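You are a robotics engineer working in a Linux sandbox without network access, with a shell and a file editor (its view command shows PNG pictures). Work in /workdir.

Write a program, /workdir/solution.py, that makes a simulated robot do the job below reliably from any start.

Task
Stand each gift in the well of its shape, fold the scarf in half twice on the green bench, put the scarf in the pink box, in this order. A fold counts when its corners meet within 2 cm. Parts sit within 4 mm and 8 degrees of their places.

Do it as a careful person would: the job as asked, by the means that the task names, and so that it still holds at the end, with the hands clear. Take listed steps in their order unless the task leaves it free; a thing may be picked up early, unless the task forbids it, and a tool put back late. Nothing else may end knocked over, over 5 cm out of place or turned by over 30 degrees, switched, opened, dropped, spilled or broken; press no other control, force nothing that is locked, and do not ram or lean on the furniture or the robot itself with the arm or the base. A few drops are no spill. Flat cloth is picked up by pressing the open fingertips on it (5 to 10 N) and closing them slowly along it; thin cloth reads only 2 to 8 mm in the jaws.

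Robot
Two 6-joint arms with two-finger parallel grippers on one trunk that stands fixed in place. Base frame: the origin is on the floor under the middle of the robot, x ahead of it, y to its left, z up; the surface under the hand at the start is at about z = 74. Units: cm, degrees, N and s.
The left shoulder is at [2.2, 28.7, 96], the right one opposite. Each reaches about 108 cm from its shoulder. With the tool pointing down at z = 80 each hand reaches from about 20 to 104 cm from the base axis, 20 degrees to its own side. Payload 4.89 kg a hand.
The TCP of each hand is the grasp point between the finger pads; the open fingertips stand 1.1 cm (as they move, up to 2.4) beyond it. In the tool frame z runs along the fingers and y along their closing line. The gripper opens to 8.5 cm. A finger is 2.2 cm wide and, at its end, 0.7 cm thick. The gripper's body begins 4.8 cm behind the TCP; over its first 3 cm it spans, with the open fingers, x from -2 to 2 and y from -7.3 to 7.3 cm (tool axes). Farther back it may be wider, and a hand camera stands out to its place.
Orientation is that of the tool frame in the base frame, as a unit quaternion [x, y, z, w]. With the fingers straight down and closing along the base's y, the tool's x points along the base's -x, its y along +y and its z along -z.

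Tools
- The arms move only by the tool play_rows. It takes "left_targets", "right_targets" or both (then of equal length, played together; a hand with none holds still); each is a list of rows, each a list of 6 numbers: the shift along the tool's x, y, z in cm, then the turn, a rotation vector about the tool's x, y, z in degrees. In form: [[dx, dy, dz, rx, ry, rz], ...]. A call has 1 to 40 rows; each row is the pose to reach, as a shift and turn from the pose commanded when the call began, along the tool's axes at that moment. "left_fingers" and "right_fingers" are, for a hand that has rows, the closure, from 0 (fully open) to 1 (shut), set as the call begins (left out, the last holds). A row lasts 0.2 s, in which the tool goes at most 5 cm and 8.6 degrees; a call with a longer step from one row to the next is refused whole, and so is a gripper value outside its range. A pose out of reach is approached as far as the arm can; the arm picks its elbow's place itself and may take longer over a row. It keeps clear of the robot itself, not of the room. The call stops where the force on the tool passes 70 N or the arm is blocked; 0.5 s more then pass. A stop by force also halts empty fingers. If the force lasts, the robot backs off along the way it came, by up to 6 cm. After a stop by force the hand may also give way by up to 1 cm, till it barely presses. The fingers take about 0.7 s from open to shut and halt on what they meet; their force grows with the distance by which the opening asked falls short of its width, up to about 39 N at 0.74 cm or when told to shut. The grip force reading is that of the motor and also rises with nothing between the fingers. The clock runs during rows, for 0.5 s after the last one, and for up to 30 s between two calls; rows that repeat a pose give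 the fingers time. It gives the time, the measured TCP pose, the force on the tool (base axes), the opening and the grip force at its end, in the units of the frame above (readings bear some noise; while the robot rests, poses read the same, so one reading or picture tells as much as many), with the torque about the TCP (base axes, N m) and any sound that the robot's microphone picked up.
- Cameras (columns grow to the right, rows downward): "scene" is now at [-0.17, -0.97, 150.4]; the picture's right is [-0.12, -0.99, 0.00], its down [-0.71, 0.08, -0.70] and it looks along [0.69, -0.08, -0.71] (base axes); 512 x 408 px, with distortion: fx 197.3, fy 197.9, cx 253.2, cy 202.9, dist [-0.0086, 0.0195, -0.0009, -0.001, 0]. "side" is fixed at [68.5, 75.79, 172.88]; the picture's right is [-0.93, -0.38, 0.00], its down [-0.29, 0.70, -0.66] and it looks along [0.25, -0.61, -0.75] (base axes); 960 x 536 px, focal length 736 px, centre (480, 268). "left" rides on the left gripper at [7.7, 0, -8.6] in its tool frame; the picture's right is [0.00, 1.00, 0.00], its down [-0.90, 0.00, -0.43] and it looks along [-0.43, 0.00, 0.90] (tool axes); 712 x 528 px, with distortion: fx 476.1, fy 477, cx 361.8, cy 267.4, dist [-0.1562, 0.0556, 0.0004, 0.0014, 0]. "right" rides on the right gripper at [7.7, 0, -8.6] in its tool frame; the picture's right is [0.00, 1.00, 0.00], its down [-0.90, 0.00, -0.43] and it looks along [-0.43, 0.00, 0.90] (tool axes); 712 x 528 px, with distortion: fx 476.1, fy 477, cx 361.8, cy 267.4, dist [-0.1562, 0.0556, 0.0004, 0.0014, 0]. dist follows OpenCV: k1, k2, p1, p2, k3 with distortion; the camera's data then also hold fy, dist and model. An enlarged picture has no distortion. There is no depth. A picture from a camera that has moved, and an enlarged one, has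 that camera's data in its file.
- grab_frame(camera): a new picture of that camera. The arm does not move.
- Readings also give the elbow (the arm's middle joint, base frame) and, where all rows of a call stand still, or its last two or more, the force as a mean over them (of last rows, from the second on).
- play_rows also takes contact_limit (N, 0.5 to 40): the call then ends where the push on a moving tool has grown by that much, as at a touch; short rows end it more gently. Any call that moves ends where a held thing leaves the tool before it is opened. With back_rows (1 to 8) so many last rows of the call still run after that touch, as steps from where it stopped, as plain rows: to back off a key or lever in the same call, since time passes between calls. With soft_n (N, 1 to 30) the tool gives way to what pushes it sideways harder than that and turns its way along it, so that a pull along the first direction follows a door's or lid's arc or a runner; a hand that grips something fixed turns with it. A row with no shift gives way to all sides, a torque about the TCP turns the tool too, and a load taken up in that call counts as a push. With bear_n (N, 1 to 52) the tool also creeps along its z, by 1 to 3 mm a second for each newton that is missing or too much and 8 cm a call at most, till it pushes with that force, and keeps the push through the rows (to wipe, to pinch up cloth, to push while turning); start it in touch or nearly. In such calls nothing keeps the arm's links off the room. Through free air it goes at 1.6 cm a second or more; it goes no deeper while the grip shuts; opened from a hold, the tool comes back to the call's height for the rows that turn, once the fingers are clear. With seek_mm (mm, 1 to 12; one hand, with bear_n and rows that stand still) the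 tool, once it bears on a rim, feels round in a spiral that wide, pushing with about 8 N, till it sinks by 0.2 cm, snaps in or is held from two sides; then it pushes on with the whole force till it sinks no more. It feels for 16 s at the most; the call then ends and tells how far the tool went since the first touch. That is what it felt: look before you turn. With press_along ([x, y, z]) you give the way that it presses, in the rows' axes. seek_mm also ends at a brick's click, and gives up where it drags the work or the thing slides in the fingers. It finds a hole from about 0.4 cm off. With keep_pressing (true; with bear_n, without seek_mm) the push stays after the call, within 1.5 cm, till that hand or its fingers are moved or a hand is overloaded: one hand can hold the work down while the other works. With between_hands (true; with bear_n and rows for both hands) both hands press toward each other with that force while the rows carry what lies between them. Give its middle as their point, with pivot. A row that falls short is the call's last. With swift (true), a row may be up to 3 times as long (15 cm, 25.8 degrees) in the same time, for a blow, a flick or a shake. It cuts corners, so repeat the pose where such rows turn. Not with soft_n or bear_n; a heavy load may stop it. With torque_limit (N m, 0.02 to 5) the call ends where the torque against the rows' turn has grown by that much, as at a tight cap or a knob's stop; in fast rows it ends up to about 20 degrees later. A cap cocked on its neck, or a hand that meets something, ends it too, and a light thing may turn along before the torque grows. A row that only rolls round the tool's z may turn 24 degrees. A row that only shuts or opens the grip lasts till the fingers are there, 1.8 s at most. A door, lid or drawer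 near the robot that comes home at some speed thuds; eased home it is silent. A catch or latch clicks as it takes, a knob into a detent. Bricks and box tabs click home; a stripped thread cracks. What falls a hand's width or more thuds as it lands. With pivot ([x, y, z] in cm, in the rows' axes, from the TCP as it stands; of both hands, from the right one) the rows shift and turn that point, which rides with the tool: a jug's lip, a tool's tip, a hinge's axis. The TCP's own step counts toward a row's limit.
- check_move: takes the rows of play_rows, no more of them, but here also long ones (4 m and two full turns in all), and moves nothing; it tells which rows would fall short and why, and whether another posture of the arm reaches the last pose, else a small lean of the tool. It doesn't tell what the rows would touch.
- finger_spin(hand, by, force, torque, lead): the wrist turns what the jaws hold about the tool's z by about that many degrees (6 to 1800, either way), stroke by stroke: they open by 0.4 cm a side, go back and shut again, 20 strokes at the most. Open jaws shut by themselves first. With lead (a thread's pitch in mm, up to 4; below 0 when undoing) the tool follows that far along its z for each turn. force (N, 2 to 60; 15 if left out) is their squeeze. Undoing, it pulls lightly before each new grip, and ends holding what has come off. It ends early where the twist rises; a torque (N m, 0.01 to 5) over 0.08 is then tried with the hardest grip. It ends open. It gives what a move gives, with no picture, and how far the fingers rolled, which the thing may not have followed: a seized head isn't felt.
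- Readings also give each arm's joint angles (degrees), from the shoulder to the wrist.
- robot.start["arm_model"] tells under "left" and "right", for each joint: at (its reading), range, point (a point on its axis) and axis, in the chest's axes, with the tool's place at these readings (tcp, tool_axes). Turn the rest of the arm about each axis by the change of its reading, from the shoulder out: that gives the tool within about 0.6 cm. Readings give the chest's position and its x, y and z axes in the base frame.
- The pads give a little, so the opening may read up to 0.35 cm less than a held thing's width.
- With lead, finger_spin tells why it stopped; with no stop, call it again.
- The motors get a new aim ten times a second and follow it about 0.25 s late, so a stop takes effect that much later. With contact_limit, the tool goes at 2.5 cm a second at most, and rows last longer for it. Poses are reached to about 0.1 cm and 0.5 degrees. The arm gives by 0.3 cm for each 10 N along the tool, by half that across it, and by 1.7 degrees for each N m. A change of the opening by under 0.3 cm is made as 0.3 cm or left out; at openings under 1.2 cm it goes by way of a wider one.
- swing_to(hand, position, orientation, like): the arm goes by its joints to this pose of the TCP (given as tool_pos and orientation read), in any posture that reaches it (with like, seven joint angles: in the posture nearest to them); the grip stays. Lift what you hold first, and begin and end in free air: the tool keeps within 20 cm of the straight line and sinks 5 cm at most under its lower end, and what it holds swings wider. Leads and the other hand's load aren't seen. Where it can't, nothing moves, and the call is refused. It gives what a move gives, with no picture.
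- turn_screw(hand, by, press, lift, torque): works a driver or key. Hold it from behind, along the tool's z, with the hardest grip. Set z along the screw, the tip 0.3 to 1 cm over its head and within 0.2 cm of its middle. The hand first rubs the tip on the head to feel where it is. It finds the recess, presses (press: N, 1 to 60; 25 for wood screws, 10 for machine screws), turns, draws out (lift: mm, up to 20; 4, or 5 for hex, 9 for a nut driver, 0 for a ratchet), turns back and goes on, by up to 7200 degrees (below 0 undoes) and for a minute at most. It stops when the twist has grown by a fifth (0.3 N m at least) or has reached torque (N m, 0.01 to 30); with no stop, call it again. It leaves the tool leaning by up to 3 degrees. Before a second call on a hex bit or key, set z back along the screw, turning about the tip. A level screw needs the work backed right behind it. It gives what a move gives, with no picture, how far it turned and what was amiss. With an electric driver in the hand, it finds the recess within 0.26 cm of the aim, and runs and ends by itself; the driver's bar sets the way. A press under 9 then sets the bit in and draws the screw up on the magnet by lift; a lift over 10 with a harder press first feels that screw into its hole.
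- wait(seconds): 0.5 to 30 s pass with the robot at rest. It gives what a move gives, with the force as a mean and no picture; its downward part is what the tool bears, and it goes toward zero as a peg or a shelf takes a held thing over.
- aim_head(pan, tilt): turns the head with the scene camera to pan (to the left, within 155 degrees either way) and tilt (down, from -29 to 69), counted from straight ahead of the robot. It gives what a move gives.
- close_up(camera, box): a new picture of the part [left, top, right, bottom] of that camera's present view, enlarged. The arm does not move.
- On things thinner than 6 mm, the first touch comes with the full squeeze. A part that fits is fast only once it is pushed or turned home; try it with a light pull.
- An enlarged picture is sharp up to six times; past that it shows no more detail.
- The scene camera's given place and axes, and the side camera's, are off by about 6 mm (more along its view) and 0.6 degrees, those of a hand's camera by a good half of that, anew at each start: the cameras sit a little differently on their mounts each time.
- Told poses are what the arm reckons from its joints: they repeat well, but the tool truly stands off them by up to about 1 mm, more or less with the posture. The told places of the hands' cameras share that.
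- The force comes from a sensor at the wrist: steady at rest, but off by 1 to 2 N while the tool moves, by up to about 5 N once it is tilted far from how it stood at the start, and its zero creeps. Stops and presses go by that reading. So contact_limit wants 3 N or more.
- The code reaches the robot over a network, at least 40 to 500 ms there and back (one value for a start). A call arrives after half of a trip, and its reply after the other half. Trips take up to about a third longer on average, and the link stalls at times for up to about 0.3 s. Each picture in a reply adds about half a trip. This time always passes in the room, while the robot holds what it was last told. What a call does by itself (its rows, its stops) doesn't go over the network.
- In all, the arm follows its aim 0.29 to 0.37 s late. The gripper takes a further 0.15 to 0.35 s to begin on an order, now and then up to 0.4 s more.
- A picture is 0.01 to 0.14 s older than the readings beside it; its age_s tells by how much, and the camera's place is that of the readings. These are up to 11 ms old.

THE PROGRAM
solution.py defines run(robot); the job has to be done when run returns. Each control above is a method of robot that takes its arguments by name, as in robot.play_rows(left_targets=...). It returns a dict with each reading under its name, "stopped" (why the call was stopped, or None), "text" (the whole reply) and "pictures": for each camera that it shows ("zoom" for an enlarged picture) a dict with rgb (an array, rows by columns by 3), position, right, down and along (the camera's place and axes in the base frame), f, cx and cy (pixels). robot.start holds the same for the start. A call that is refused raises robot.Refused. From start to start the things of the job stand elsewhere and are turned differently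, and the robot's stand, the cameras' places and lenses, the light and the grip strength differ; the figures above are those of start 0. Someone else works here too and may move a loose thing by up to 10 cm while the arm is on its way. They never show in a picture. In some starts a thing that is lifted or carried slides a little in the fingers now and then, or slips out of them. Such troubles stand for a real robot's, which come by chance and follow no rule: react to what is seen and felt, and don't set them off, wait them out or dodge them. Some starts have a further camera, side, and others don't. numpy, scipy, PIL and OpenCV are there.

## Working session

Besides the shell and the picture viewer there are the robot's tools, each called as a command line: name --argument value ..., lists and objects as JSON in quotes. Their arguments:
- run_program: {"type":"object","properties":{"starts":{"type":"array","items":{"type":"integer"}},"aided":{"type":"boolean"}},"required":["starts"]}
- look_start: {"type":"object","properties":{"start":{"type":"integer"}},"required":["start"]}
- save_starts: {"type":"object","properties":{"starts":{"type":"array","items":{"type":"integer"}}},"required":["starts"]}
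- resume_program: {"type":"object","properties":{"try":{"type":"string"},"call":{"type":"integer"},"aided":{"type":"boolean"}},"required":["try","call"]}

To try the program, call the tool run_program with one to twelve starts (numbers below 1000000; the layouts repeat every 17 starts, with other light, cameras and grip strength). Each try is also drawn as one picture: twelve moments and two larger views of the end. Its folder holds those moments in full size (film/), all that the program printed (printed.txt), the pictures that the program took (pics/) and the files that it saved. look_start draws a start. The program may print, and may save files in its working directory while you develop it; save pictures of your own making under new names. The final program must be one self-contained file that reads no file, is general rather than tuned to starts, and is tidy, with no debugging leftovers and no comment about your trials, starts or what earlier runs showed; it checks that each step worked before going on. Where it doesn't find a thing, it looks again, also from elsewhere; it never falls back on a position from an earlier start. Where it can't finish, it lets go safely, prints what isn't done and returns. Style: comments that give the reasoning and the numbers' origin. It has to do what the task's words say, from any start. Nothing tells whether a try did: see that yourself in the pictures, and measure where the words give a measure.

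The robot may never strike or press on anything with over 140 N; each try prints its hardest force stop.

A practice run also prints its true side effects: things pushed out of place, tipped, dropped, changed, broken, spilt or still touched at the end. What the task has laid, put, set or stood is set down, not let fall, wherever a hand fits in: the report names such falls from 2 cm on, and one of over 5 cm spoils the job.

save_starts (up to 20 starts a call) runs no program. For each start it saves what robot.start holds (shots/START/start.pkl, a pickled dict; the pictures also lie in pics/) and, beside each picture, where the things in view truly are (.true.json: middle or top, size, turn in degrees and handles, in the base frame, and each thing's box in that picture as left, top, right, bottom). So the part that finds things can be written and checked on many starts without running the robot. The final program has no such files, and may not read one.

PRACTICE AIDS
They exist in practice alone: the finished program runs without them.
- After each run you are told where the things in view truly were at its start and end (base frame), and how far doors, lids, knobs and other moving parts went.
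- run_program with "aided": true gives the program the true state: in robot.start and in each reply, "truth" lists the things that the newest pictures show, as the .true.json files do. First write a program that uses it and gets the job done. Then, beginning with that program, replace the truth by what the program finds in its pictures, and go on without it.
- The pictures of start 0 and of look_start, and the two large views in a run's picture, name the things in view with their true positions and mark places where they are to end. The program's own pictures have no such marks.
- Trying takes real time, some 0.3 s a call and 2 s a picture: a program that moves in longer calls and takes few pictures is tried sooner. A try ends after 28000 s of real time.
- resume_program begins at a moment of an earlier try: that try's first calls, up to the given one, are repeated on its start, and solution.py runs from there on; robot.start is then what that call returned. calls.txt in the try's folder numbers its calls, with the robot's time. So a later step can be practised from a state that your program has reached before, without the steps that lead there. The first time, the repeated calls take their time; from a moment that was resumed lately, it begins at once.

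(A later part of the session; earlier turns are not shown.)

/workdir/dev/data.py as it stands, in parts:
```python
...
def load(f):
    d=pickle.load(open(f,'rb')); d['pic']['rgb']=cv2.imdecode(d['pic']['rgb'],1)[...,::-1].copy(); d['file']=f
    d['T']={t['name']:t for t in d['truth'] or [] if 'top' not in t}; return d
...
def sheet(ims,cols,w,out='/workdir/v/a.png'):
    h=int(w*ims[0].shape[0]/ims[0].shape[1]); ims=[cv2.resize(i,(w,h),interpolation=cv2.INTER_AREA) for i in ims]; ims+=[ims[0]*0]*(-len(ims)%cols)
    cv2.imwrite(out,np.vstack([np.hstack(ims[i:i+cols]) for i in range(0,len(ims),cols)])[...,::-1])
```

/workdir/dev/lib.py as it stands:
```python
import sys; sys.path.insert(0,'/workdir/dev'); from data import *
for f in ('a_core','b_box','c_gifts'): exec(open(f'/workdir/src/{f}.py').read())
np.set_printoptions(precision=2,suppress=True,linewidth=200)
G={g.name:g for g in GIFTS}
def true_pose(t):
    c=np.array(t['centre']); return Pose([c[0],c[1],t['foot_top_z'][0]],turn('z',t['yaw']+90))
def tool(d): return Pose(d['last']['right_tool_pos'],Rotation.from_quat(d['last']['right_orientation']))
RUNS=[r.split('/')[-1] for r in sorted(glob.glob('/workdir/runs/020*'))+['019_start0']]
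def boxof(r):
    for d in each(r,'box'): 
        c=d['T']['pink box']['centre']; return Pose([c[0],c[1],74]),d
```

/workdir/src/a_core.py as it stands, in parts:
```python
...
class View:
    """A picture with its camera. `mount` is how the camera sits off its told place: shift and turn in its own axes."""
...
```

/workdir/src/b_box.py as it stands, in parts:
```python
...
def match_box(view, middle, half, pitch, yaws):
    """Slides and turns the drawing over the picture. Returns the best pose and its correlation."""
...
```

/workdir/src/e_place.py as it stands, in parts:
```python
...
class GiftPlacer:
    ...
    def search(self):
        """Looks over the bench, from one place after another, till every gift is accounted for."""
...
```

run_program --starts '[2040,2042,2044,2046,2047,2048,2050,2051,2053,2054,2056]' --aided true

```text
start 2040: the program ran to its end; ended at 465 s after 319 calls; force stops 0; side effects: none; picture: runs/064_start2040/film.png
truly, at the start (base frame, cm): ring box middle [64.5, -3.8, 75.5], turned -91.0 degrees; scent bottle middle [64.9, -12.4, 76.2], turned -100.0 degrees; pill box middle [63.1, 3.1, 75.2], turned -67.0 degrees; lipstick case middle [59.0, -5.2, 77.2], turned -105.0 degrees; scarf ring middle [64.1, -19.3, 75.2], turned -83.0 degrees; brooch box middle [61.7, -44.4, 75.4], turned 164.0 degrees; locket box middle [78.8, -44.8, 75.3], turned -104.0 degrees; scarf middle [84.3, 24.1, 74.1], its own corners [[65.8, 41.1, 74.0], [66.8, 5.9, 74.0], [102.8, 6.8, 74.0], [101.8, 42.3, 74.0]], 100% lying open; green bench top [92.7, -12.5, 74.0], turned -90.0 degrees; pink box top [84.0, -12.5, 74.4], turned -90.0 degrees; pink box middle [84.0, -18.5, 75.5], turned -90.0 degrees
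truly, at the end (base frame, cm): ring box middle [92.7, -27.8, 76.7], turned -90.0 degrees; scent bottle middle [89.9, -33.3, 77.3], turned -90.0 degrees; pill box middle [86.9, -27.8, 76.4], turned -68.0 degrees; lipstick case middle [84.0, -33.2, 78.4], turned -90.0 degrees; scarf ring middle [81.1, -27.8, 76.4], turned -67.0 degrees; brooch box middle [78.2, -33.3, 76.5], turned -91.0 degrees; locket box middle [75.3, -27.8, 76.5], turned -90.0 degrees; scarf middle [83.8, -12.3, 74.9], its own corners [[91.9, -21.0, 74.4], [92.1, -20.8, 74.5], [91.7, -21.2, 74.6], [91.8, -21.1, 74.4]], 25% lying open; green bench top [92.7, -12.5, 74.0], turned -90.0 degrees; pink box top [84.0, -12.5, 74.4], turned -90.0 degrees; ink pad lid middle [35.0, -66.3, 79.4], turned to -0.0 degrees (shut 0.0, open 175.0); ink pad middle [35.0, -66.4, 78.6], turned 180.0 degrees; folded teal t-shirt middle [78.6, 67.9, 79.2], turned -91.0 degrees; lot card middle [17.0, -67.0, 78.0], turned -176.0 degrees; folded teal t-shirt middle [79.4, 67.3, 77.1], turned -89.0 degrees; rubber stamp middle [37.0, -85.0, 81.9], turned -170.0 degrees
truly, parts that move: ink pad lid turns from 0 (shut) to 175 (open) degrees: -0 at the start, -0 to -0 on the way, -0 at the end

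start 2042: the program ran to its end; ended at 500 s after 321 calls; force stops 0; side effects: none; picture: runs/064_start2042/film.png
truly, at the start (base frame, cm): ring box middle [65.0, -48.8, 75.5], turned -170.0 degrees; scent bottle middle [80.0, -67.4, 76.2], turned -59.0 degrees; pill box middle [66.0, -25.0, 75.2], turned -168.0 degrees; lipstick case middle [61.2, -33.4, 77.2], turned 146.0 degrees; scarf ring middle [66.1, -18.8, 75.2], turned -141.0 degrees; brooch box middle [64.8, -70.1, 75.4], turned -99.0 degrees; locket box middle [67.5, -59.5, 75.3], turned 179.0 degrees; scarf middle [82.0, 6.3, 74.1], its own corners [[61.7, 21.1, 74.0], [66.6, -13.7, 74.0], [102.3, -8.7, 74.0], [97.3, 26.4, 74.0]], 100% lying open; green bench top [92.7, -32.5, 74.0], turned -90.0 degrees; pink box top [84.0, -32.5, 74.4], turned -90.0 degrees
truly, at the end (base frame, cm): ring box middle [92.7, -47.7, 76.7], turned -180.0 degrees; scent bottle middle [89.9, -53.2, 77.3], turned -89.0 degrees; pill box middle [87.0, -47.8, 76.4], turned -168.0 degrees; lipstick case middle [84.0, -53.2, 78.4], turned -180.0 degrees; scarf ring middle [81.0, -47.7, 76.4], turned -141.0 degrees; brooch box middle [78.2, -53.2, 76.5], turned 151.0 degrees; locket box middle [75.3, -47.8, 76.5], turned 89.0 degrees; scarf middle [83.5, -32.5, 74.9], its own corners [[92.4, -40.6, 74.5], [90.7, -41.0, 74.5], [91.1, -41.4, 74.5], [91.4, -41.6, 74.4]], 25% lying open; green bench top [92.7, -32.5, 74.0], turned -90.0 degrees; pink box top [84.0, -32.5, 74.4], turned -90.0 degrees; folded teal t-shirt middle [78.6, 48.0, 79.2], turned -91.0 degrees; folded teal t-shirt middle [79.3, 47.4, 77.1], turned -89.0 degrees; folded teal t-shirt middle [79.2, 47.7, 75.0], turned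 -89.0 degrees
truly, parts that move: ink pad lid turns from 0 (shut) to 175 (open) degrees: -0 at the start, -0 to -0 on the way, -0 at the end

start 2044: the program ran to its end; ended at 634 s after 344 calls; force stops 0; side effects: none; picture: runs/064_start2044/film.png
truly, at the start (base frame, cm): ring box middle [65.6, -23.2, 75.5], turned 67.0 degrees; scent bottle middle [67.1, -36.7, 76.2], turned 130.0 degrees; pill box middle [64.3, -13.7, 75.2], turned -26.0 degrees; lipstick case middle [60.9, -54.0, 77.2], turned 68.0 degrees; scarf ring middle [67.7, -56.6, 75.2], turned -68.0 degrees; brooch box middle [62.6, -47.4, 75.4], turned 69.0 degrees; locket box middle [66.2, -30.0, 75.3], turned -21.0 degrees; scarf middle [84.4, 13.3, 74.1], its own corners [[65.1, 29.4, 74.0], [67.8, -5.7, 74.0], [103.7, -3.0, 74.0], [101.0, 32.4, 74.0]], 100% lying open; green bench top [92.8, -22.5, 74.0], turned -90.0 degrees; pink box top [84.0, -22.5, 74.4], turned -90.0 degrees; pink box middle [84.0, -28.5, 75.5], turned -90.0 degrees
truly, at the end (base frame, cm): ring box middle [92.7, -37.8, 76.7], turned 90.0 degrees; scent bottle middle [89.8, -43.2, 77.3], turned 90.0 degrees; pill box middle [86.9, -37.8, 76.4], turned -26.0 degrees; lipstick case middle [84.1, -43.2, 78.4], turned 90.0 degrees; scarf ring middle [81.2, -37.7, 76.4], turned -68.0 degrees; brooch box middle [78.3, -43.1, 76.5], turned 29.0 degrees; locket box middle [75.4, -37.8, 76.5], turned -91.0 degrees; scarf middle [83.8, -22.6, 74.9], its own corners [[92.2, -30.6, 74.5], [91.5, -31.6, 74.5], [91.3, -31.9, 74.5], [91.3, -31.7, 74.4]], 25% lying open; green bench top [92.8, -22.5, 74.0], turned -90.0 degrees; pink box top [84.0, -22.5, 74.4], turned -90.0 degrees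; ink pad lid middle [35.0, -76.3, 79.4], turned to -0.0 degrees (shut 0.0, open 175.0); ink pad middle [35.0, -76.4, 78.6], turned -180.0 degrees; folded teal t-shirt middle [78.6, 58.0, 79.2], turned -91.0 degrees; folded teal t-shirt middle [79.3, 57.4, 77.1], turned -89.0 degrees; folded teal t-shirt middle [79.2, 57.7, 75.0], turned -89.0 degrees
truly, parts that move: ink pad lid turns from 0 (shut) to 175 (open) degrees: -0 at the start, -0 to -0 on the way, -0 at the end

start 2046: the program ran to its end; ended at 631 s after 367 calls; force stops 0; side effects: none; picture: runs/064_start2046/film.png
truly, at the start (base frame, cm): ring box middle [65.3, -10.7, 75.5], turned 174.0 degrees; scent bottle middle [70.2, -31.9, 76.2], turned -101.0 degrees; pill box middle [67.3, 0.8, 75.2], turned -22.0 degrees; lipstick case middle [85.9, -52.0, 77.2], turned -56.0 degrees; scarf ring middle [71.1, -17.8, 75.2], turned -174.0 degrees; brooch box middle [69.2, -24.6, 75.4], turned -159.0 degrees; locket box middle [71.6, -12.8, 75.3], turned 158.0 degrees; scarf middle [90.9, 19.1, 74.1], its own corners [[72.3, 36.0, 74.0], [73.5, 0.8, 74.0], [109.5, 2.0, 74.0], [108.2, 37.4, 74.0]], 100% lying open; green bench top [97.8, -17.5, 74.0], turned -90.0 degrees; pink box top [89.0, -17.5, 74.4], turned -90.0 degrees; pink box middle [89.0, -23.5, 75.5], turned -90.0 degrees
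truly, at the end (base frame, cm): ring box middle [97.8, -32.7, 76.7], turned -180.0 degrees; scent bottle middle [94.8, -38.1, 77.3], turned -90.0 degrees; pill box middle [91.9, -32.7, 76.4], turned -22.0 degrees; lipstick case middle [89.0, -38.1, 78.4], turned -90.0 degrees; scarf ring middle [86.1, -32.7, 76.4], turned -157.0 degrees; brooch box middle [83.1, -38.0, 76.5], turned -90.0 degrees; locket box middle [80.2, -32.8, 76.5], turned -92.0 degrees; scarf middle [88.8, -17.5, 74.8], its own corners [[97.2, -25.5, 74.5], [96.9, -25.7, 74.8], [96.8, -26.2, 75.1], [97.2, -26.0, 74.4]], 25% lying open; green bench top [97.8, -17.5, 74.0], turned -90.0 degrees; pink box top [89.0, -17.5, 74.4], turned -90.0 degrees; ink pad lid middle [40.0, -71.3, 79.4], turned to -0.0 degrees (shut 0.0, open 175.0); ink pad middle [40.0, -71.4, 78.6], turned -180.0 degrees; lot card middle [22.0, -72.0, 78.0], turned -176.0 degrees; folded teal t-shirt middle [83.6, 63.0, 79.2], turned -91.0 degrees
truly, parts that move: ink pad lid turns from 0 (shut) to 175 (open) degrees: -0 at the start, -0 to -0 on the way, -0 at the end

start 2047: the program ran to its end; ended at 605 s after 360 calls; force stops 0; side effects: none; picture: runs/064_start2047/film.png
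truly, at the start (base frame, cm): ring box middle [60.8, -14.6, 75.5], turned -74.0 degrees; scent bottle middle [64.6, -46.4, 76.2], turned 46.0 degrees; pill box middle [64.0, -3.5, 75.2], turned 1.0 degrees; lipstick case middle [75.7, -52.6, 77.2], turned -64.0 degrees; scarf ring middle [66.5, -15.7, 75.2], turned 20.0 degrees; brooch box middle [81.5, -49.6, 75.4], turned -109.0 degrees; locket box middle [59.4, -30.5, 75.3], turned 130.0 degrees; scarf middle [85.1, 19.9, 74.1], its own corners [[66.5, 36.8, 74.0], [67.7, 1.6, 74.0], [103.7, 2.8, 74.0], [102.4, 38.3, 74.0]], 100% lying open; green bench top [92.8, -17.5, 74.0], turned -90.0 degrees; pink box top [84.0, -17.5, 74.4], turned -90.0 degrees
truly, at the end (base frame, cm): ring box middle [92.8, -32.8, 76.7], turned -90.0 degrees; scent bottle middle [89.8, -38.3, 77.3], turned 90.0 degrees; pill box middle [86.9, -32.9, 76.4], turned 1.0 degrees; lipstick case middle [83.9, -38.3, 78.4], turned -90.0 degrees; scarf ring middle [81.1, -32.8, 76.4], turned 23.0 degrees; brooch box middle [78.3, -38.2, 76.5], turned -30.0 degrees; locket box middle [75.3, -32.9, 76.5], turned -91.0 degrees; scarf middle [83.6, -17.9, 74.9], its own corners [[91.7, -26.2, 74.5], [91.8, -26.6, 74.6], [90.8, -27.0, 74.7], [91.6, -26.7, 74.4]], 24% lying open; green bench top [92.8, -17.5, 74.0], turned -90.0 degrees; pink box top [84.0, -17.5, 74.4], turned -90.0 degrees; ink pad lid middle [35.0, -71.3, 79.4], turned to -0.0 degrees (shut 0.0, open 175.0); ink pad middle [35.0, -71.4, 78.6], turned -180.0 degrees; folded teal t-shirt middle [78.6, 63.0, 79.2], turned -91.0 degrees; folded teal t-shirt middle [79.3, 62.4, 77.1], turned -89.0 degrees; folded teal t-shirt middle [79.2, 62.7, 75.0], turned -89.0 degrees
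truly, parts that move: ink pad lid turns from 0 (shut) to 175 (open) degrees: -0 at the start, -0 to -0 on the way, -0 at the end

start 2048: the program ran to its end; ended at 589 s after 350 calls; force stops 0; side effects: none; picture: runs/064_start2048/film.png
truly, at the start (base frame, cm): ring box middle [60.8, -26.5, 75.5], turned -117.0 degrees; scent bottle middle [66.5, -27.3, 76.2], turned -60.0 degrees; pill box middle [68.7, -19.9, 75.2], turned -176.0 degrees; lipstick case middle [66.9, -61.2, 77.2], turned 118.0 degrees; scarf ring middle [68.2, -46.7, 75.2], turned -15.0 degrees; brooch box middle [61.6, -49.8, 75.4], turned 92.0 degrees; locket box middle [63.2, -39.5, 75.3], turned -157.0 degrees; scarf middle [84.9, 6.7, 74.1], its own corners [[64.2, 20.9, 74.0], [70.1, -13.7, 74.0], [105.6, -7.8, 74.0], [99.7, 27.2, 74.0]], 100% lying open; green bench top [92.8, -32.5, 74.0], turned -90.0 degrees; pink box top [84.0, -32.5, 74.4], turned -90.0 degrees; pink box middle [84.0, -38.5, 75.5], turned -90.0 degrees
truly, at the end (base frame, cm): ring box middle [92.7, -47.8, 76.7], turned -90.0 degrees; scent bottle middle [89.7, -53.1, 77.3], turned 90.0 degrees; pill box middle [86.9, -47.8, 76.4], turned -176.0 degrees; lipstick case middle [84.0, -53.3, 78.4], turned 90.0 degrees; scarf ring middle [81.1, -47.8, 76.4], turned -24.0 degrees; brooch box middle [78.1, -53.2, 76.5], turned -150.0 degrees; locket box middle [75.3, -47.7, 76.5], turned -88.0 degrees; scarf middle [83.7, -32.4, 74.8], its own corners [[92.2, -41.0, 74.4], [91.6, -40.6, 74.5], [91.2, -41.3, 74.5], [92.1, -41.4, 74.4]], 25% lying open; green bench top [92.8, -32.5, 74.0], turned -90.0 degrees; pink box top [84.0, -32.5, 74.4], turned -90.0 degrees; folded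 teal t-shirt middle [78.6, 48.0, 79.2], turned -91.0 degrees; folded teal t-shirt middle [79.3, 47.4, 77.1], turned -89.0 degrees; folded teal t-shirt middle [79.2, 47.7, 75.0], turned -89.0 degrees
truly, parts that move: ink pad lid turns from 0 (shut) to 175 (open) degrees: -0 at the start, -0 to -0 on the way, -0 at the end

start 2050: the program ran to its end; ended at 544 s after 320 calls; force stops 0; side effects: none; picture: runs/064_start2050/film.png
truly, at the start (base frame, cm): ring box middle [61.2, -0.5, 75.5], turned 143.0 degrees; scent bottle middle [61.1, -33.9, 76.2], turned -116.0 degrees; pill box middle [64.8, -16.1, 75.2], turned -84.0 degrees; lipstick case middle [84.1, -49.4, 77.2], turned -84.0 degrees; scarf ring middle [65.1, -22.4, 75.2], turned -97.0 degrees; brooch box middle [73.0, -52.2, 75.4], turned -157.0 degrees; locket box middle [67.2, -31.1, 75.3], turned -58.0 degrees; scarf middle [85.4, 20.4, 74.1], its own corners [[65.2, 35.3, 74.0], [69.9, 0.5, 74.0], [105.6, 5.2, 74.0], [100.9, 40.3, 74.0]], 100% lying open; green bench top [92.7, -17.5, 74.0], turned -90.0 degrees; pink box top [84.0, -17.5, 74.4], turned -90.0 degrees; pink box middle [84.0, -23.5, 75.5], turned -90.0 degrees
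truly, at the end (base frame, cm): ring box middle [92.7, -32.9, 76.7], turned -180.0 degrees; scent bottle middle [89.8, -38.2, 77.3], turned -91.0 degrees; pill box middle [86.9, -32.8, 76.4], turned -84.0 degrees; lipstick case middle [84.0, -38.2, 78.4], turned -90.0 degrees; scarf ring middle [81.1, -32.8, 76.4], turned -98.0 degrees; brooch box middle [78.2, -38.2, 76.5], turned -91.0 degrees; locket box middle [75.3, -32.7, 76.5], turned 91.0 degrees; scarf middle [83.7, -17.6, 74.8], its own corners [[92.5, -26.0, 74.4], [92.0, -25.7, 74.5], [91.9, -26.0, 74.6], [92.3, -26.4, 74.4]], 25% lying open; green bench top [92.7, -17.5, 74.0], turned -90.0 degrees; pink box top [84.0, -17.5, 74.4], turned -90.0 degrees; ink pad lid middle [35.0, -71.3, 79.4], turned to -0.0 degrees (shut 0.0, open 175.0); ink pad middle [35.0, -71.4, 78.6], turned 180.0 degrees; folded teal t-shirt middle [78.6, 62.9, 79.2], turned -91.0 degrees; folded teal t-shirt middle [79.4, 62.3, 77.1], turned -89.0 degrees; folded teal t-shirt middle [79.2, 62.7, 75.0], turned -89.0 degrees
truly, parts that move: ink pad lid turns from 0 (shut) to 175 (open) degrees: -0 at the start, -0 to -0 on the way, -0 at the end

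start 2051: the program ran to its end; ended at 14 s after 7 calls; force stops 0; side effects: none; picture: runs/064_start2051/film.png
truly, at the start (base frame, cm): ring box middle [68.0, -0.1, 75.5], turned 142.0 degrees; scent bottle middle [61.1, -19.2, 76.2], turned -167.0 degrees; pill box middle [61.9, 0.3, 75.2], turned 5.0 degrees; lipstick case middle [65.5, -32.0, 77.2], turned 15.0 degrees; scarf ring middle [63.2, -12.3, 75.2], turned 40.0 degrees; brooch box middle [63.7, -26.5, 75.4], turned 39.0 degrees; locket box middle [69.9, -51.5, 75.3], turned -26.0 degrees; scarf middle [80.5, 26.1, 74.1], its own corners [[60.9, 41.9, 74.0], [64.2, 6.9, 74.0], [100.0, 10.1, 74.0], [96.8, 45.4, 74.0]], 100% lying open; green bench top [92.8, -12.5, 74.0], turned -90.0 degrees; pink box top [84.0, -12.5, 74.4], turned -90.0 degrees; pink box middle [84.0, -18.5, 75.5], turned -90.0 degrees
truly, at the end (base frame, cm): ring box middle [68.0, -0.1, 75.5], turned 142.0 degrees; scent bottle middle [61.1, -19.2, 76.2], turned -167.0 degrees; pill box middle [61.9, 0.3, 75.2], turned 5.0 degrees; lipstick case middle [65.5, -32.0, 77.2], turned 15.0 degrees; scarf ring middle [63.2, -12.3, 75.2], turned 40.0 degrees; brooch box middle [63.7, -26.5, 75.4], turned 39.0 degrees; locket box middle [69.9, -51.5, 75.3], turned -26.0 degrees; scarf middle [80.5, 26.1, 74.1], its own corners [[60.9, 41.9, 74.0], [64.2, 6.9, 74.0], [100.0, 10.1, 74.0], [96.8, 45.4, 74.0]], 100% lying open; green bench top [92.8, -12.5, 74.0], turned -90.0 degrees; pink box top [84.0, -12.5, 74.4], turned -90.0 degrees; ink pad lid middle [35.0, -66.3, 79.4], turned to -0.0 degrees (shut 0.0, open 175.0); ink pad middle [35.0, -66.4, 78.6], turned -180.0 degrees; folded teal t-shirt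 middle [78.6, 68.0, 79.2], turned -91.0 degrees; lot card middle [17.0, -67.0, 78.0], turned -176.0 degrees; folded teal t-shirt middle [79.3, 67.4, 77.1], turned -89.0 degrees; rubber stamp middle [37.0, -85.0, 81.9], turned -170.0 degrees
truly, parts that move: ink pad lid turns from 0 (shut) to 175 (open) degrees: -0 at the start, -0 to -0 on the way, -0 at the end
Not done: standing the gifts in their wells, the first fold, the second fold, putting the scarf in the box. Reason: the right hand did not get to [96. -7. 77.].

start 2053: the program ran to its end; ended at 612 s after 386 calls; force stops 0; side effects: none; picture: runs/064_start2053/film.png
truly, at the start (base frame, cm): ring box middle [67.2, -45.0, 75.5], turned -27.0 degrees; scent bottle middle [73.4, -59.9, 76.2], turned -32.0 degrees; pill box middle [65.5, -15.7, 75.2], turned 32.0 degrees; lipstick case middle [60.2, -32.7, 77.2], turned -7.0 degrees; scarf ring middle [62.7, -39.3, 75.2], turned -160.0 degrees; brooch box middle [62.3, -26.0, 75.4], turned 172.0 degrees; locket box middle [63.4, -52.0, 75.3], turned 47.0 degrees; scarf middle [86.5, 9.7, 74.1], its own corners [[67.0, 25.5, 74.0], [70.1, -9.5, 74.0], [106.0, -6.4, 74.0], [102.8, 29.0, 74.0]], 100% lying open; green bench top [92.8, -27.5, 74.0], turned -90.0 degrees; pink box top [84.0, -27.5, 74.4], turned -90.0 degrees
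truly, at the end (base frame, cm): ring box middle [92.7, -42.9, 76.7], turned 0.0 degrees; scent bottle middle [89.8, -48.3, 77.3], turned -90.0 degrees; pill box middle [86.9, -42.8, 76.4], turned 32.0 degrees; lipstick case middle [84.0, -48.2, 78.4], turned 0.0 degrees; scarf ring middle [81.1, -42.9, 76.4], turned -145.0 degrees; brooch box middle [78.2, -48.2, 76.5], turned 30.0 degrees; locket box middle [75.3, -42.8, 76.5], turned -89.0 degrees; scarf middle [83.9, -27.7, 74.8], its own corners [[92.1, -36.2, 74.4], [91.8, -36.1, 74.5], [91.4, -36.8, 74.4], [92.0, -36.7, 74.4]], 25% lying open; green bench top [92.8, -27.5, 74.0], turned -90.0 degrees; pink box top [84.0, -27.5, 74.4], turned -90.0 degrees; folded teal t-shirt middle [78.6, 53.0, 79.2], turned -91.0 degrees; folded teal t-shirt middle [79.3, 52.4, 77.1], turned -89.0 degrees; folded teal t-shirt middle [79.2, 52.7, 75.0], turned -89.0 degrees; ink pad lid middle [35.0, -81.3, 79.4], turned to -0.0 degrees (shut 0.0, open 175.0); ink pad middle [35.0, -81.4, 78.6], turned -180.0 degrees
truly, parts that move: ink pad lid turns from 0 (shut) to 175 (open) degrees: -0 at the start, -0 to -0 on the way, -0 at the end

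start 2054: the program ran to its end; ended at 658 s after 344 calls; force stops 0; side effects: none; picture: runs/064_start2054/film.png
truly, at the start (base frame, cm): ring box middle [60.8, -12.2, 75.5], turned 25.0 degrees; scent bottle middle [82.4, -55.9, 76.2], turned 169.0 degrees; pill box middle [66.6, -23.3, 75.2], turned 75.0 degrees; lipstick case middle [75.0, -59.7, 77.2], turned 165.0 degrees; scarf ring middle [59.7, -25.1, 75.2], turned 175.0 degrees; brooch box middle [63.1, -54.7, 75.4], turned 46.0 degrees; locket box middle [63.0, -40.5, 75.3], turned 49.0 degrees; scarf middle [87.9, 9.3, 74.1], its own corners [[70.7, 27.6, 74.0], [69.1, -7.5, 74.0], [105.0, -9.3, 74.0], [106.7, 26.2, 74.0]], 100% lying open; green bench top [92.8, -27.5, 74.0], turned -90.0 degrees; pink box top [84.0, -27.5, 74.4], turned -90.0 degrees; pink box middle [84.0, -33.5, 75.5], turned -90.0 degrees; folded teal t-shirt middle [78.6, 53.0, 79.2], turned -91.0 degrees; folded teal t-shirt middle [79.3, 52.4, 77.1], turned -89.0 degrees; folded teal t-shirt middle [79.2, 52.7, 75.0], turned -89.0 degrees
truly, at the end (base frame, cm): ring box middle [92.8, -42.8, 76.7], turned 0.0 degrees; scent bottle middle [89.8, -48.2, 77.3], turned -90.0 degrees; pill box middle [86.9, -42.7, 76.4], turned 75.0 degrees; lipstick case middle [84.0, -48.1, 78.4], turned -180.0 degrees; scarf ring middle [81.1, -42.8, 76.4], turned 175.0 degrees; brooch box middle [78.2, -48.2, 76.5], turned 149.0 degrees; locket box middle [75.3, -42.8, 76.5], turned 90.0 degrees; scarf middle [83.9, -27.7, 74.9], its own corners [[91.1, -36.4, 74.5], [91.8, -36.4, 74.5], [91.4, -37.1, 74.4], [91.2, -37.0, 74.4]], 25% lying open; green bench top [92.8, -27.5, 74.0], turned -90.0 degrees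; pink box top [84.0, -27.5, 74.4], turned -90.0 degrees; folded teal t-shirt middle [78.6, 53.0, 79.2], turned -91.0 degrees; folded teal t-shirt middle [79.3, 52.4, 77.1], turned -89.0 degrees; folded teal t-shirt middle [79.2, 52.7, 75.0], turned -89.0 degrees; ink pad lid middle [35.0, -81.3, 79.4], turned to -0.0 degrees (shut 0.0, open 175.0); ink pad middle [35.0, -81.4, 78.6], turned -180.0 degrees
truly, parts that move: ink pad lid turns from 0 (shut) to 175 (open) degrees: -0 at the start, -0 to -0 on the way, -0 at the end

start 2056: the program ran to its end; ended at 544 s after 352 calls; force stops 0; side effects: none; picture: runs/064_start2056/film.png
truly, at the start (base frame, cm): ring box middle [62.1, -14.5, 75.5], turned -10.0 degrees; scent bottle middle [70.0, -62.7, 76.2], turned 110.0 degrees; pill box middle [66.6, -26.4, 75.2], turned -30.0 degrees; lipstick case middle [64.1, -47.0, 77.2], turned 109.0 degrees; scarf ring middle [68.2, -34.1, 75.2], turned 100.0 degrees; brooch box middle [71.8, -70.5, 75.4], turned 14.0 degrees; locket box middle [63.4, -40.3, 75.3], turned 168.0 degrees; scarf middle [81.2, 4.4, 74.1], its own corners [[63.4, 22.1, 74.0], [62.8, -12.7, 74.2], [98.8, -13.7, 74.0], [99.4, 21.9, 74.0]], 100% lying open; green bench top [92.7, -32.5, 74.0], turned -90.0 degrees; pink box top [84.0, -32.5, 74.4], turned -90.0 degrees
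truly, at the end (base frame, cm): ring box middle [92.7, -47.9, 76.7], turned 0.0 degrees; scent bottle middle [89.8, -53.3, 77.3], turned 90.0 degrees; pill box middle [86.9, -47.9, 76.4], turned -31.0 degrees; lipstick case middle [84.0, -53.2, 78.4], turned 91.0 degrees; scarf ring middle [81.1, -47.9, 76.4], turned 101.0 degrees; brooch box middle [78.1, -53.2, 76.5], turned -90.0 degrees; locket box middle [75.2, -47.9, 76.5], turned 93.0 degrees; scarf middle [83.6, -32.4, 74.9], its own corners [[91.9, -40.6, 74.9], [91.7, -40.6, 75.0], [91.0, -41.5, 75.4], [91.9, -41.0, 74.7]], 25% lying open; green bench top [92.7, -32.5, 74.0], turned -90.0 degrees; pink box top [84.0, -32.5, 74.4], turned -90.0 degrees; folded teal t-shirt middle [78.6, 48.0, 79.2], turned -91.0 degrees; folded teal t-shirt middle [79.3, 47.4, 77.1], turned -89.0 degrees; folded teal t-shirt middle [79.2, 47.7, 75.0], turned -89.0 degrees
```

```bash
cd /workdir; cat > dev/sum2.py <<'E'
import sys,glob,re,numpy as np
for r in sorted(glob.glob(f'/workdir/runs/{sys.argv[1]}_*')):
    L=open(r+'/log.txt').read().split('\n'); out=[]; last=None; st={}
    for l in L:
        m=re.match(r'\s+(\w+) (\[\[.*\]\]) d (\[.*\])',l)
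        if m: last=(m[1],np.array(eval(m[2])),eval(m[3])); st[m[1]]=last
        if l.startswith('FOLD 1'): out.append('f1 %.1f'%max(last[2][2],last[2][3]))
        for k in ('FOLD 2','TURNED','DONE'):
            if l.startswith(k):
                if k=='DONE': out.append('grip %.1f hang %.1f'%(max(st['gripped'][2]),max(st['hang'][2])))
                out.append('%s %.1f'%(k,max(last[2]))+(' '+str(np.round(last[1][:3,:2]-last[1][3,:2],1).tolist()) if k!='TURNED' else ''))
    print(r[-4:],'|'.join(out),'slides',sum(l.startswith('  slid None') for l in L),'hems',sum(l.startswith('  hem') for l in L))
    for l in L:
        if re.search('TROUBLE|STOP|SOUND|MOVED',l) and 't-shirt' not in l: print('      ',l[:170])
E
python3 dev/sum2.py 064; cat runs/064_start2051/log.txt; cat runs/064_start2051/calls.txt; ls runs/064_start2051 runs/064_start2051/pics
```

```text
2040 f1 0.9|FOLD 2 0.7 [[0.3, 0.4], [0.6, 0.4], [0.3, 0.0]]|TURNED 0.8|grip 0.8 hang 0.9|DONE 0.6 [[0.1, 0.1], [0.3, 0.3], [-0.1, -0.1]] slides 3 hems 3
2042 f1 0.5|FOLD 2 1.5 [[1.1, 0.9], [-0.1, 0.0], [0.1, 0.0]]|TURNED 1.6|grip 1.5 hang 1.4|DONE 1.7 [[1.0, 1.0], [-0.7, 0.6], [-0.3, 0.2]] slides 3 hems 3
2044 f1 0.4|FOLD 2 1.4 [[1.1, 0.9], [0.5, -0.2], [0.6, -0.1]]|TURNED 1.5|grip 1.5 hang 1.6|DONE 1.6 [[0.9, 1.1], [0.2, 0.1], [0.0, -0.2]] slides 4 hems 3
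2046 f1 0.4|FOLD 2 0.9 [[0.3, 0.6], [0.3, 0.3], [0.0, -0.1]]|TURNED 0.9|grip 1.4 hang 2.4|DONE 1.0 [[0.0, 0.5], [-0.3, 0.3], [-0.4, -0.2]] slides 3 hems 3
          MOVED pill box [67.3, 0.8, 75.2] [68.2, 10.7, 75.2] 0 call 52 pic 10
       TROUBLE the pill box is not where it was seen
2047 f1 0.3|FOLD 2 0.9 [[0.4, 0.4], [0.6, 0.0], [-0.2, -0.3]]|TURNED 1.0|grip 1.3 hang 1.3|DONE 1.2 [[0.1, 0.5], [0.2, 0.1], [-0.8, -0.3]] slides 4 hems 3
2048 f1 0.5|FOLD 2 0.8 [[0.3, 0.6], [-0.2, 0.7], [-0.3, 0.1]]|TURNED 0.9|grip 1.0 hang 1.1|DONE 1.0 [[0.1, 0.4], [-0.5, 0.8], [-0.9, 0.1]] slides 3 hems 3
          MOVED brooch box [61.6, -49.8, 75.4] [64.6, -55.2, 75.4] 0 call 122 pic 23
       TROUBLE the jaws do not read the width of the brooch box
2050 f1 0.4|FOLD 2 0.6 [[0.2, 0.4], [0.0, 0.6], [-0.1, 0.4]]|TURNED 0.7|grip 0.7 hang 0.7|DONE 0.8 [[0.2, 0.4], [-0.3, 0.7], [-0.4, 0.4]] slides 3 hems 3
2051  slides 0 hems 0
       TROUBLE the right hand did not get to [96. -7. 77.] 5
2053 f1 0.4|FOLD 2 0.6 [[0.3, 0.4], [0.2, 0.4], [-0.1, -0.1]]|TURNED 0.7|grip 1.3 hang 1.6|DONE 0.9 [[0.1, 0.5], [-0.2, 0.6], [-0.6, -0.1]] slides 3 hems 3
          STOP call 33 56.8 stopped in row 18 (right hand): the held thing left the tool; the commanded pose is now the measured one
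       TROUBLE a move was stopped: stopped in row 18 (right hand): the held thing left the tool; the commanded pose is now the measured one
          MOVED ring box [78.8, -44.0, 77.7] [65.2, -59.9, 75.5] 0 call 62 pic 12
2054 f1 0.4|FOLD 2 1.0 [[0.4, 0.3], [1.0, 0.2], [0.6, -0.2]]|TURNED 1.0|grip 0.9 hang 1.0|DONE 0.9 [[-0.1, 0.6], [0.6, 0.6], [0.2, -0.1]] slides 3 hems 3
2056 f1 0.5|FOLD 2 1.2 [[0.3, 0.5], [0.2, 0.4], [-0.5, -0.4]]|TURNED 1.3|grip 1.4 hang 1.6|DONE 1.4 [[0.0, 0.4], [-0.2, 0.4], [-0.9, -0.5]] slides 3 hems 3
       TROUBLE the ring box does not sit in its well
          MOVED locket box [63.4, -40.3, 75.3] [66.2, -34.8, 75.3] 0 call 113 pic 25
       TROUBLE the locket box is not where it was seen
TROUBLE the right hand did not get to [96. -7. 77.] 5
1 3.2 s play_rows
2 3.4 s check_move
3 6.0 s play_rows
4 6.2 s grab_frame
5 8.4 s play_rows
6 10.0 s play_rows
7 14.3 s play_rows
runs/064_start2051:
calls.txt
film
film.png
log.txt
p000.pkl
pics
printed.txt
solution.py

runs/064_start2051/pics:
000_left.json
000_left.png
000_right.json
000_right.png
000_scene.json
000_scene.png
000_side.json
000_side.png
005_right.json
005_right.png
```

View /workdir/runs/064_start2051/film.png

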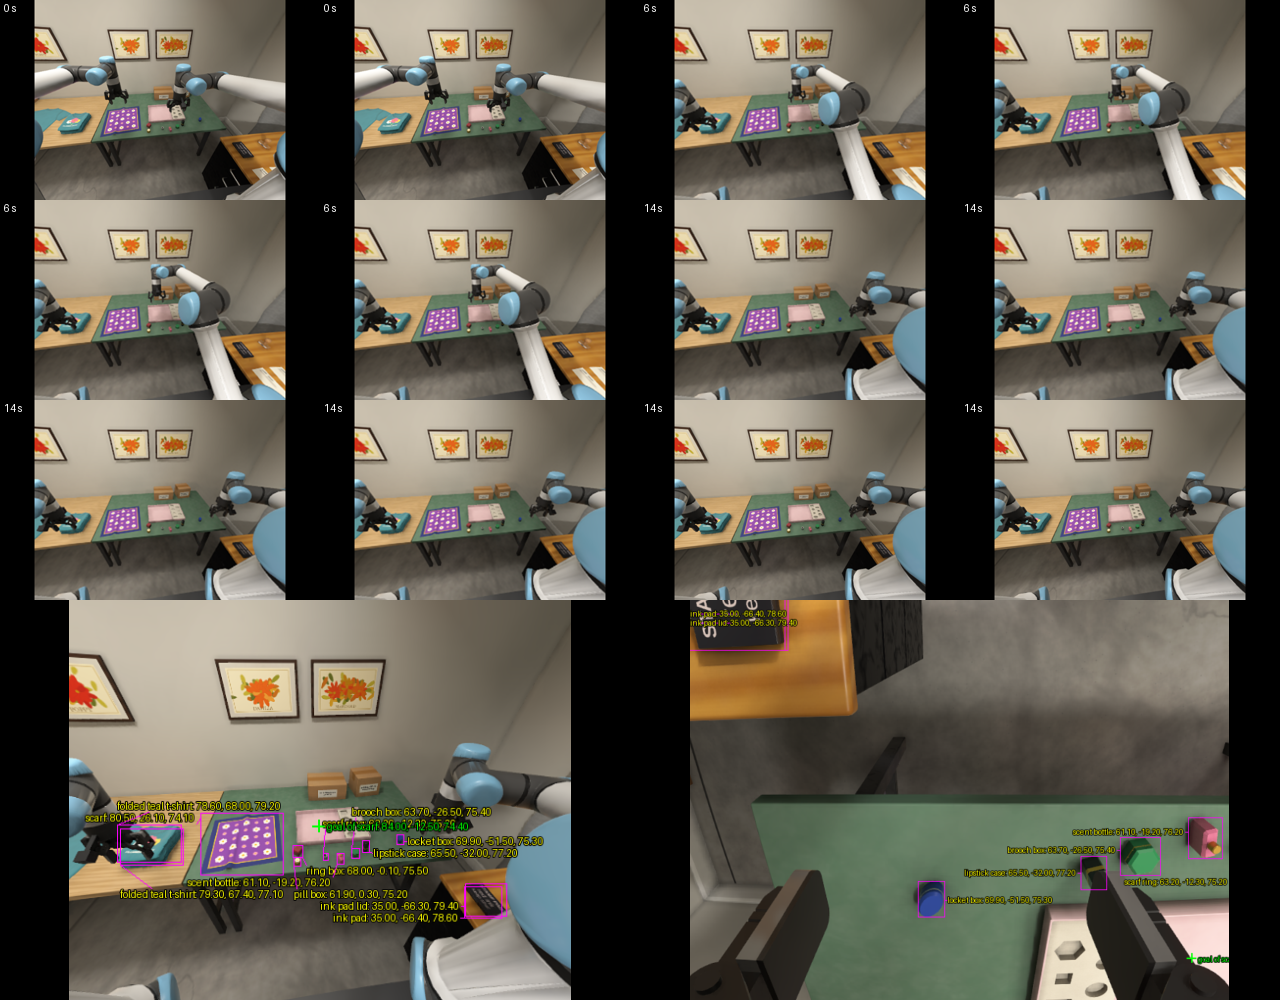

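```bash
cd /workdir && cat dev/data.py; python3 - <<'E'
exec(open('/workdir/dev/lib.py').read())
import json
from PIL import Image
def pic(p):
    j=json.load(open(p+'.json')); j['rgb']=np.array(Image.open(p+'.png').convert('RGB')); return j
s=pic('runs/064_start2051/pics/000_scene'); print({k:v for k,v in s.items() if k!='rgb'})
box,m=match_box(View(s),[85,0,74.0],(45,60),1.0,range(0,360,8)); print(box.p,box.yaw,m)
r=pic('runs/064_start2051/pics/005_right')
b2,m=match_box(View(r),box.p,(12,12),.4,box.yaw+np.arange(-24,25,2)); print(b2.p,b2.yaw,m)
sheet([s['rgb'],r['rgb']],2,800)
E
```

```text
import pickle,glob,cv2,numpy as np
def load(f):
    d=pickle.load(open(f,'rb')); d['pic']['rgb']=cv2.imdecode(d['pic']['rgb'],1)[...,::-1].copy(); d['file']=f
    d['T']={t['name']:t for t in d['truth'] or [] if 'top' not in t}; return d
def each(pat,tag=''):
    for f in sorted(glob.glob(f'/workdir/runs/{pat}/p[0-9]*.pkl')):
        d=pickle.load(open(f,'rb'))
        if d['tag'].startswith(tag): yield load(f)
def sheet(ims,cols,w,out='/workdir/v/a.png'):
    h=int(w*ims[0].shape[0]/ims[0].shape[1]); ims=[cv2.resize(i,(w,h),interpolation=cv2.INTER_AREA) for i in ims]; ims+=[ims[0]*0]*(-len(ims)%cols)
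    cv2.imwrite(out,np.vstack([np.hstack(ims[i:i+cols]) for i in range(0,len(ims),cols)])[...,::-1])
{'position': [0.59, -1.17, 152.0], 'right': [-0.1261, -0.992, 0.0], 'down': [-0.574, 0.073, -0.8156], 'along': [0.8091, -0.1029, -0.5786], 'f': 212.6, 'cx': 253.2, 'cy': 202.9, 'fy': 213.3, 'dist': [-0.0086, 0.0195, -0.0009, -0.001, 0], 'model': 'radial', 'age_s': 0.037}
[ 78.39 -11.24  74.  ] -87.99999999999999 0.5619233250617981
[ 90.39 -12.44  74.  ] -89.99999999999999 0.4947173595428467
```

View /workdir/v/a.png

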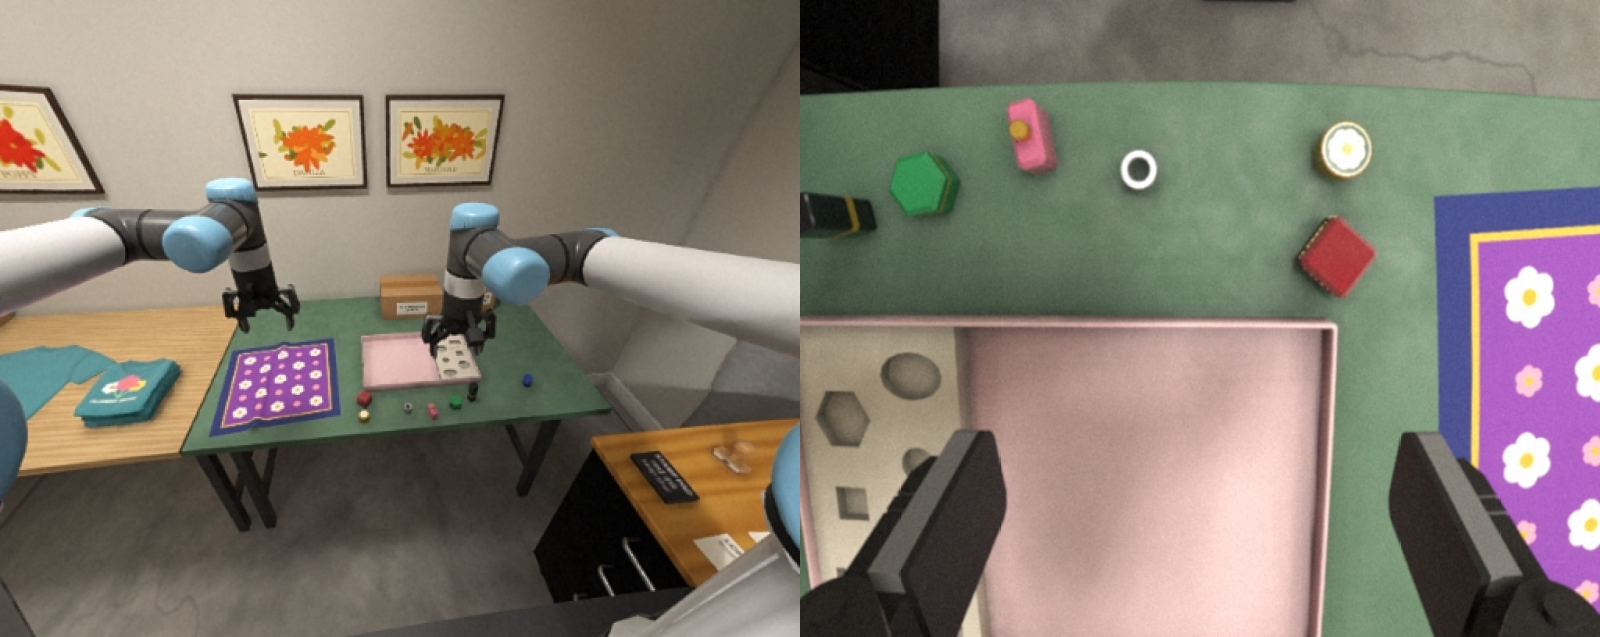

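```bash
cd /workdir && cat > dev/t10.py <<'E'
exec(open('/workdir/dev/lib.py').read())
import json,time,os
from PIL import Image
def pic(p):
    j=json.load(open(p+'.json')); j['rgb']=np.array(Image.open(p+'.png').convert('RGB')); return j
for r in sorted(glob.glob('runs/064*')+glob.glob('runs/058*')+glob.glob('runs/046*')):
    s=pic(r+'/pics/000_scene')
    box,m=match_box(View(s),[85,0,74.0],(45,60),1.0,range(0,360,8))
    d=load(r+'/p000.pkl'); t=time.time()
    b2,m2=match_box(View(d['pic']),box.p,(12,12),.4,box.yaw+np.arange(-24,25,2)); t1=time.time()
    wrong=[round(match_box(View(d['pic']),box.p,(14,14),.8,y+np.arange(-40,41,8))[1],2) for y in (0,90,180,270)]
    print(r[-4:],box.p[:2],round(box.yaw),round(m,2),'|',b2.p[:2],round(b2.yaw),round(m2,2),wrong,round(t1-t,2),round(time.time()-t1,2))
E
python3 dev/t10.py; ls shots | wc -l
```

```text
1735 [ 85. -19.] 0 0.84 | [ 84.2 -18.6] 0 0.66 [0.66, 0.53, 0.6, 0.45] 0.13 0.13
1760 [ 82. -29.] 0 0.82 | [ 84.4 -28.6] 0 0.55 [0.53, 0.51, 0.49, 0.49] 0.13 0.14
1771 [ 88. -34.] 0 0.84 | [ 89.2 -33.2] 0 0.58 [0.59, 0.52, 0.52, 0.46] 0.12 0.13
1773 [ 84. -19.] 0 0.81 | [ 83.56 -17.81] 2 0.55 [0.52, 0.51, 0.49, 0.47] 0.12 0.13
1780 [ 85. -18.] 0 0.84 | [ 84.21 -18.43] 2 0.6 [0.58, 0.49, 0.52, 0.46] 0.11 0.13
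1783 [ 83. -38.] 0 0.85 | [ 83.83 -38.77] 2 0.59 [0.59, 0.51, 0.53, 0.51] 0.12 0.13
2040 [ 85. -19.] 0 0.85 | [ 84.2 -18.6] 0 0.63 [0.62, 0.51, 0.55, 0.5] 0.12 0.13
2042 [ 84. -40.] 0 0.84 | [ 83.56 -38.81] 2 0.6 [0.59, 0.52, 0.52, 0.47] 0.11 0.13
2044 [ 85. -28.] 0 0.77 | [ 83.8 -28.4] 0 0.62 [0.57, 0.51, 0.54, 0.5] 0.12 0.13
2046 [ 90. -24.] 0 0.82 | [ 89.2 -23.2] 0 0.63 [0.62, 0.52, 0.57, 0.52] 0.15 0.17
2047 [ 87. -23.] 0 0.83 | [ 83.42 -23.53] 2 0.62 [0.6, 0.48, 0.54, 0.51] 0.14 0.15
2048 [ 87. -38.] 0 0.56 | [ 83.4 -37.6] 0 0.63 [0.62, 0.49, 0.55, 0.49] 0.14 0.15
2050 [ 85. -23.] 0 0.81 | [ 83.8 -24.2] 0 0.62 [0.59, 0.51, 0.54, 0.48] 0.14 0.17
2051 [ 78.39 -11.24] -88 0.56 | [ 90.39 -12.44] -90 0.49 [0.39, 0.44, 0.3, 0.49] 0.14 0.15
2053 [ 84. -34.] 0 0.84 | [ 84.4 -33.6] 0 0.61 [0.61, 0.52, 0.53, 0.48] 0.13 0.14
2054 [ 83. -33.] 0 0.8 | [ 84.2  -32.96] 2 0.62 [0.6, 0.5, 0.57, 0.48] 0.12 0.14
2056 [ 84. -39.] 0 0.84 | [ 83.57 -38.21] 2 0.59 [0.57, 0.51, 0.53, 0.47] 0.12 0.13
17
```

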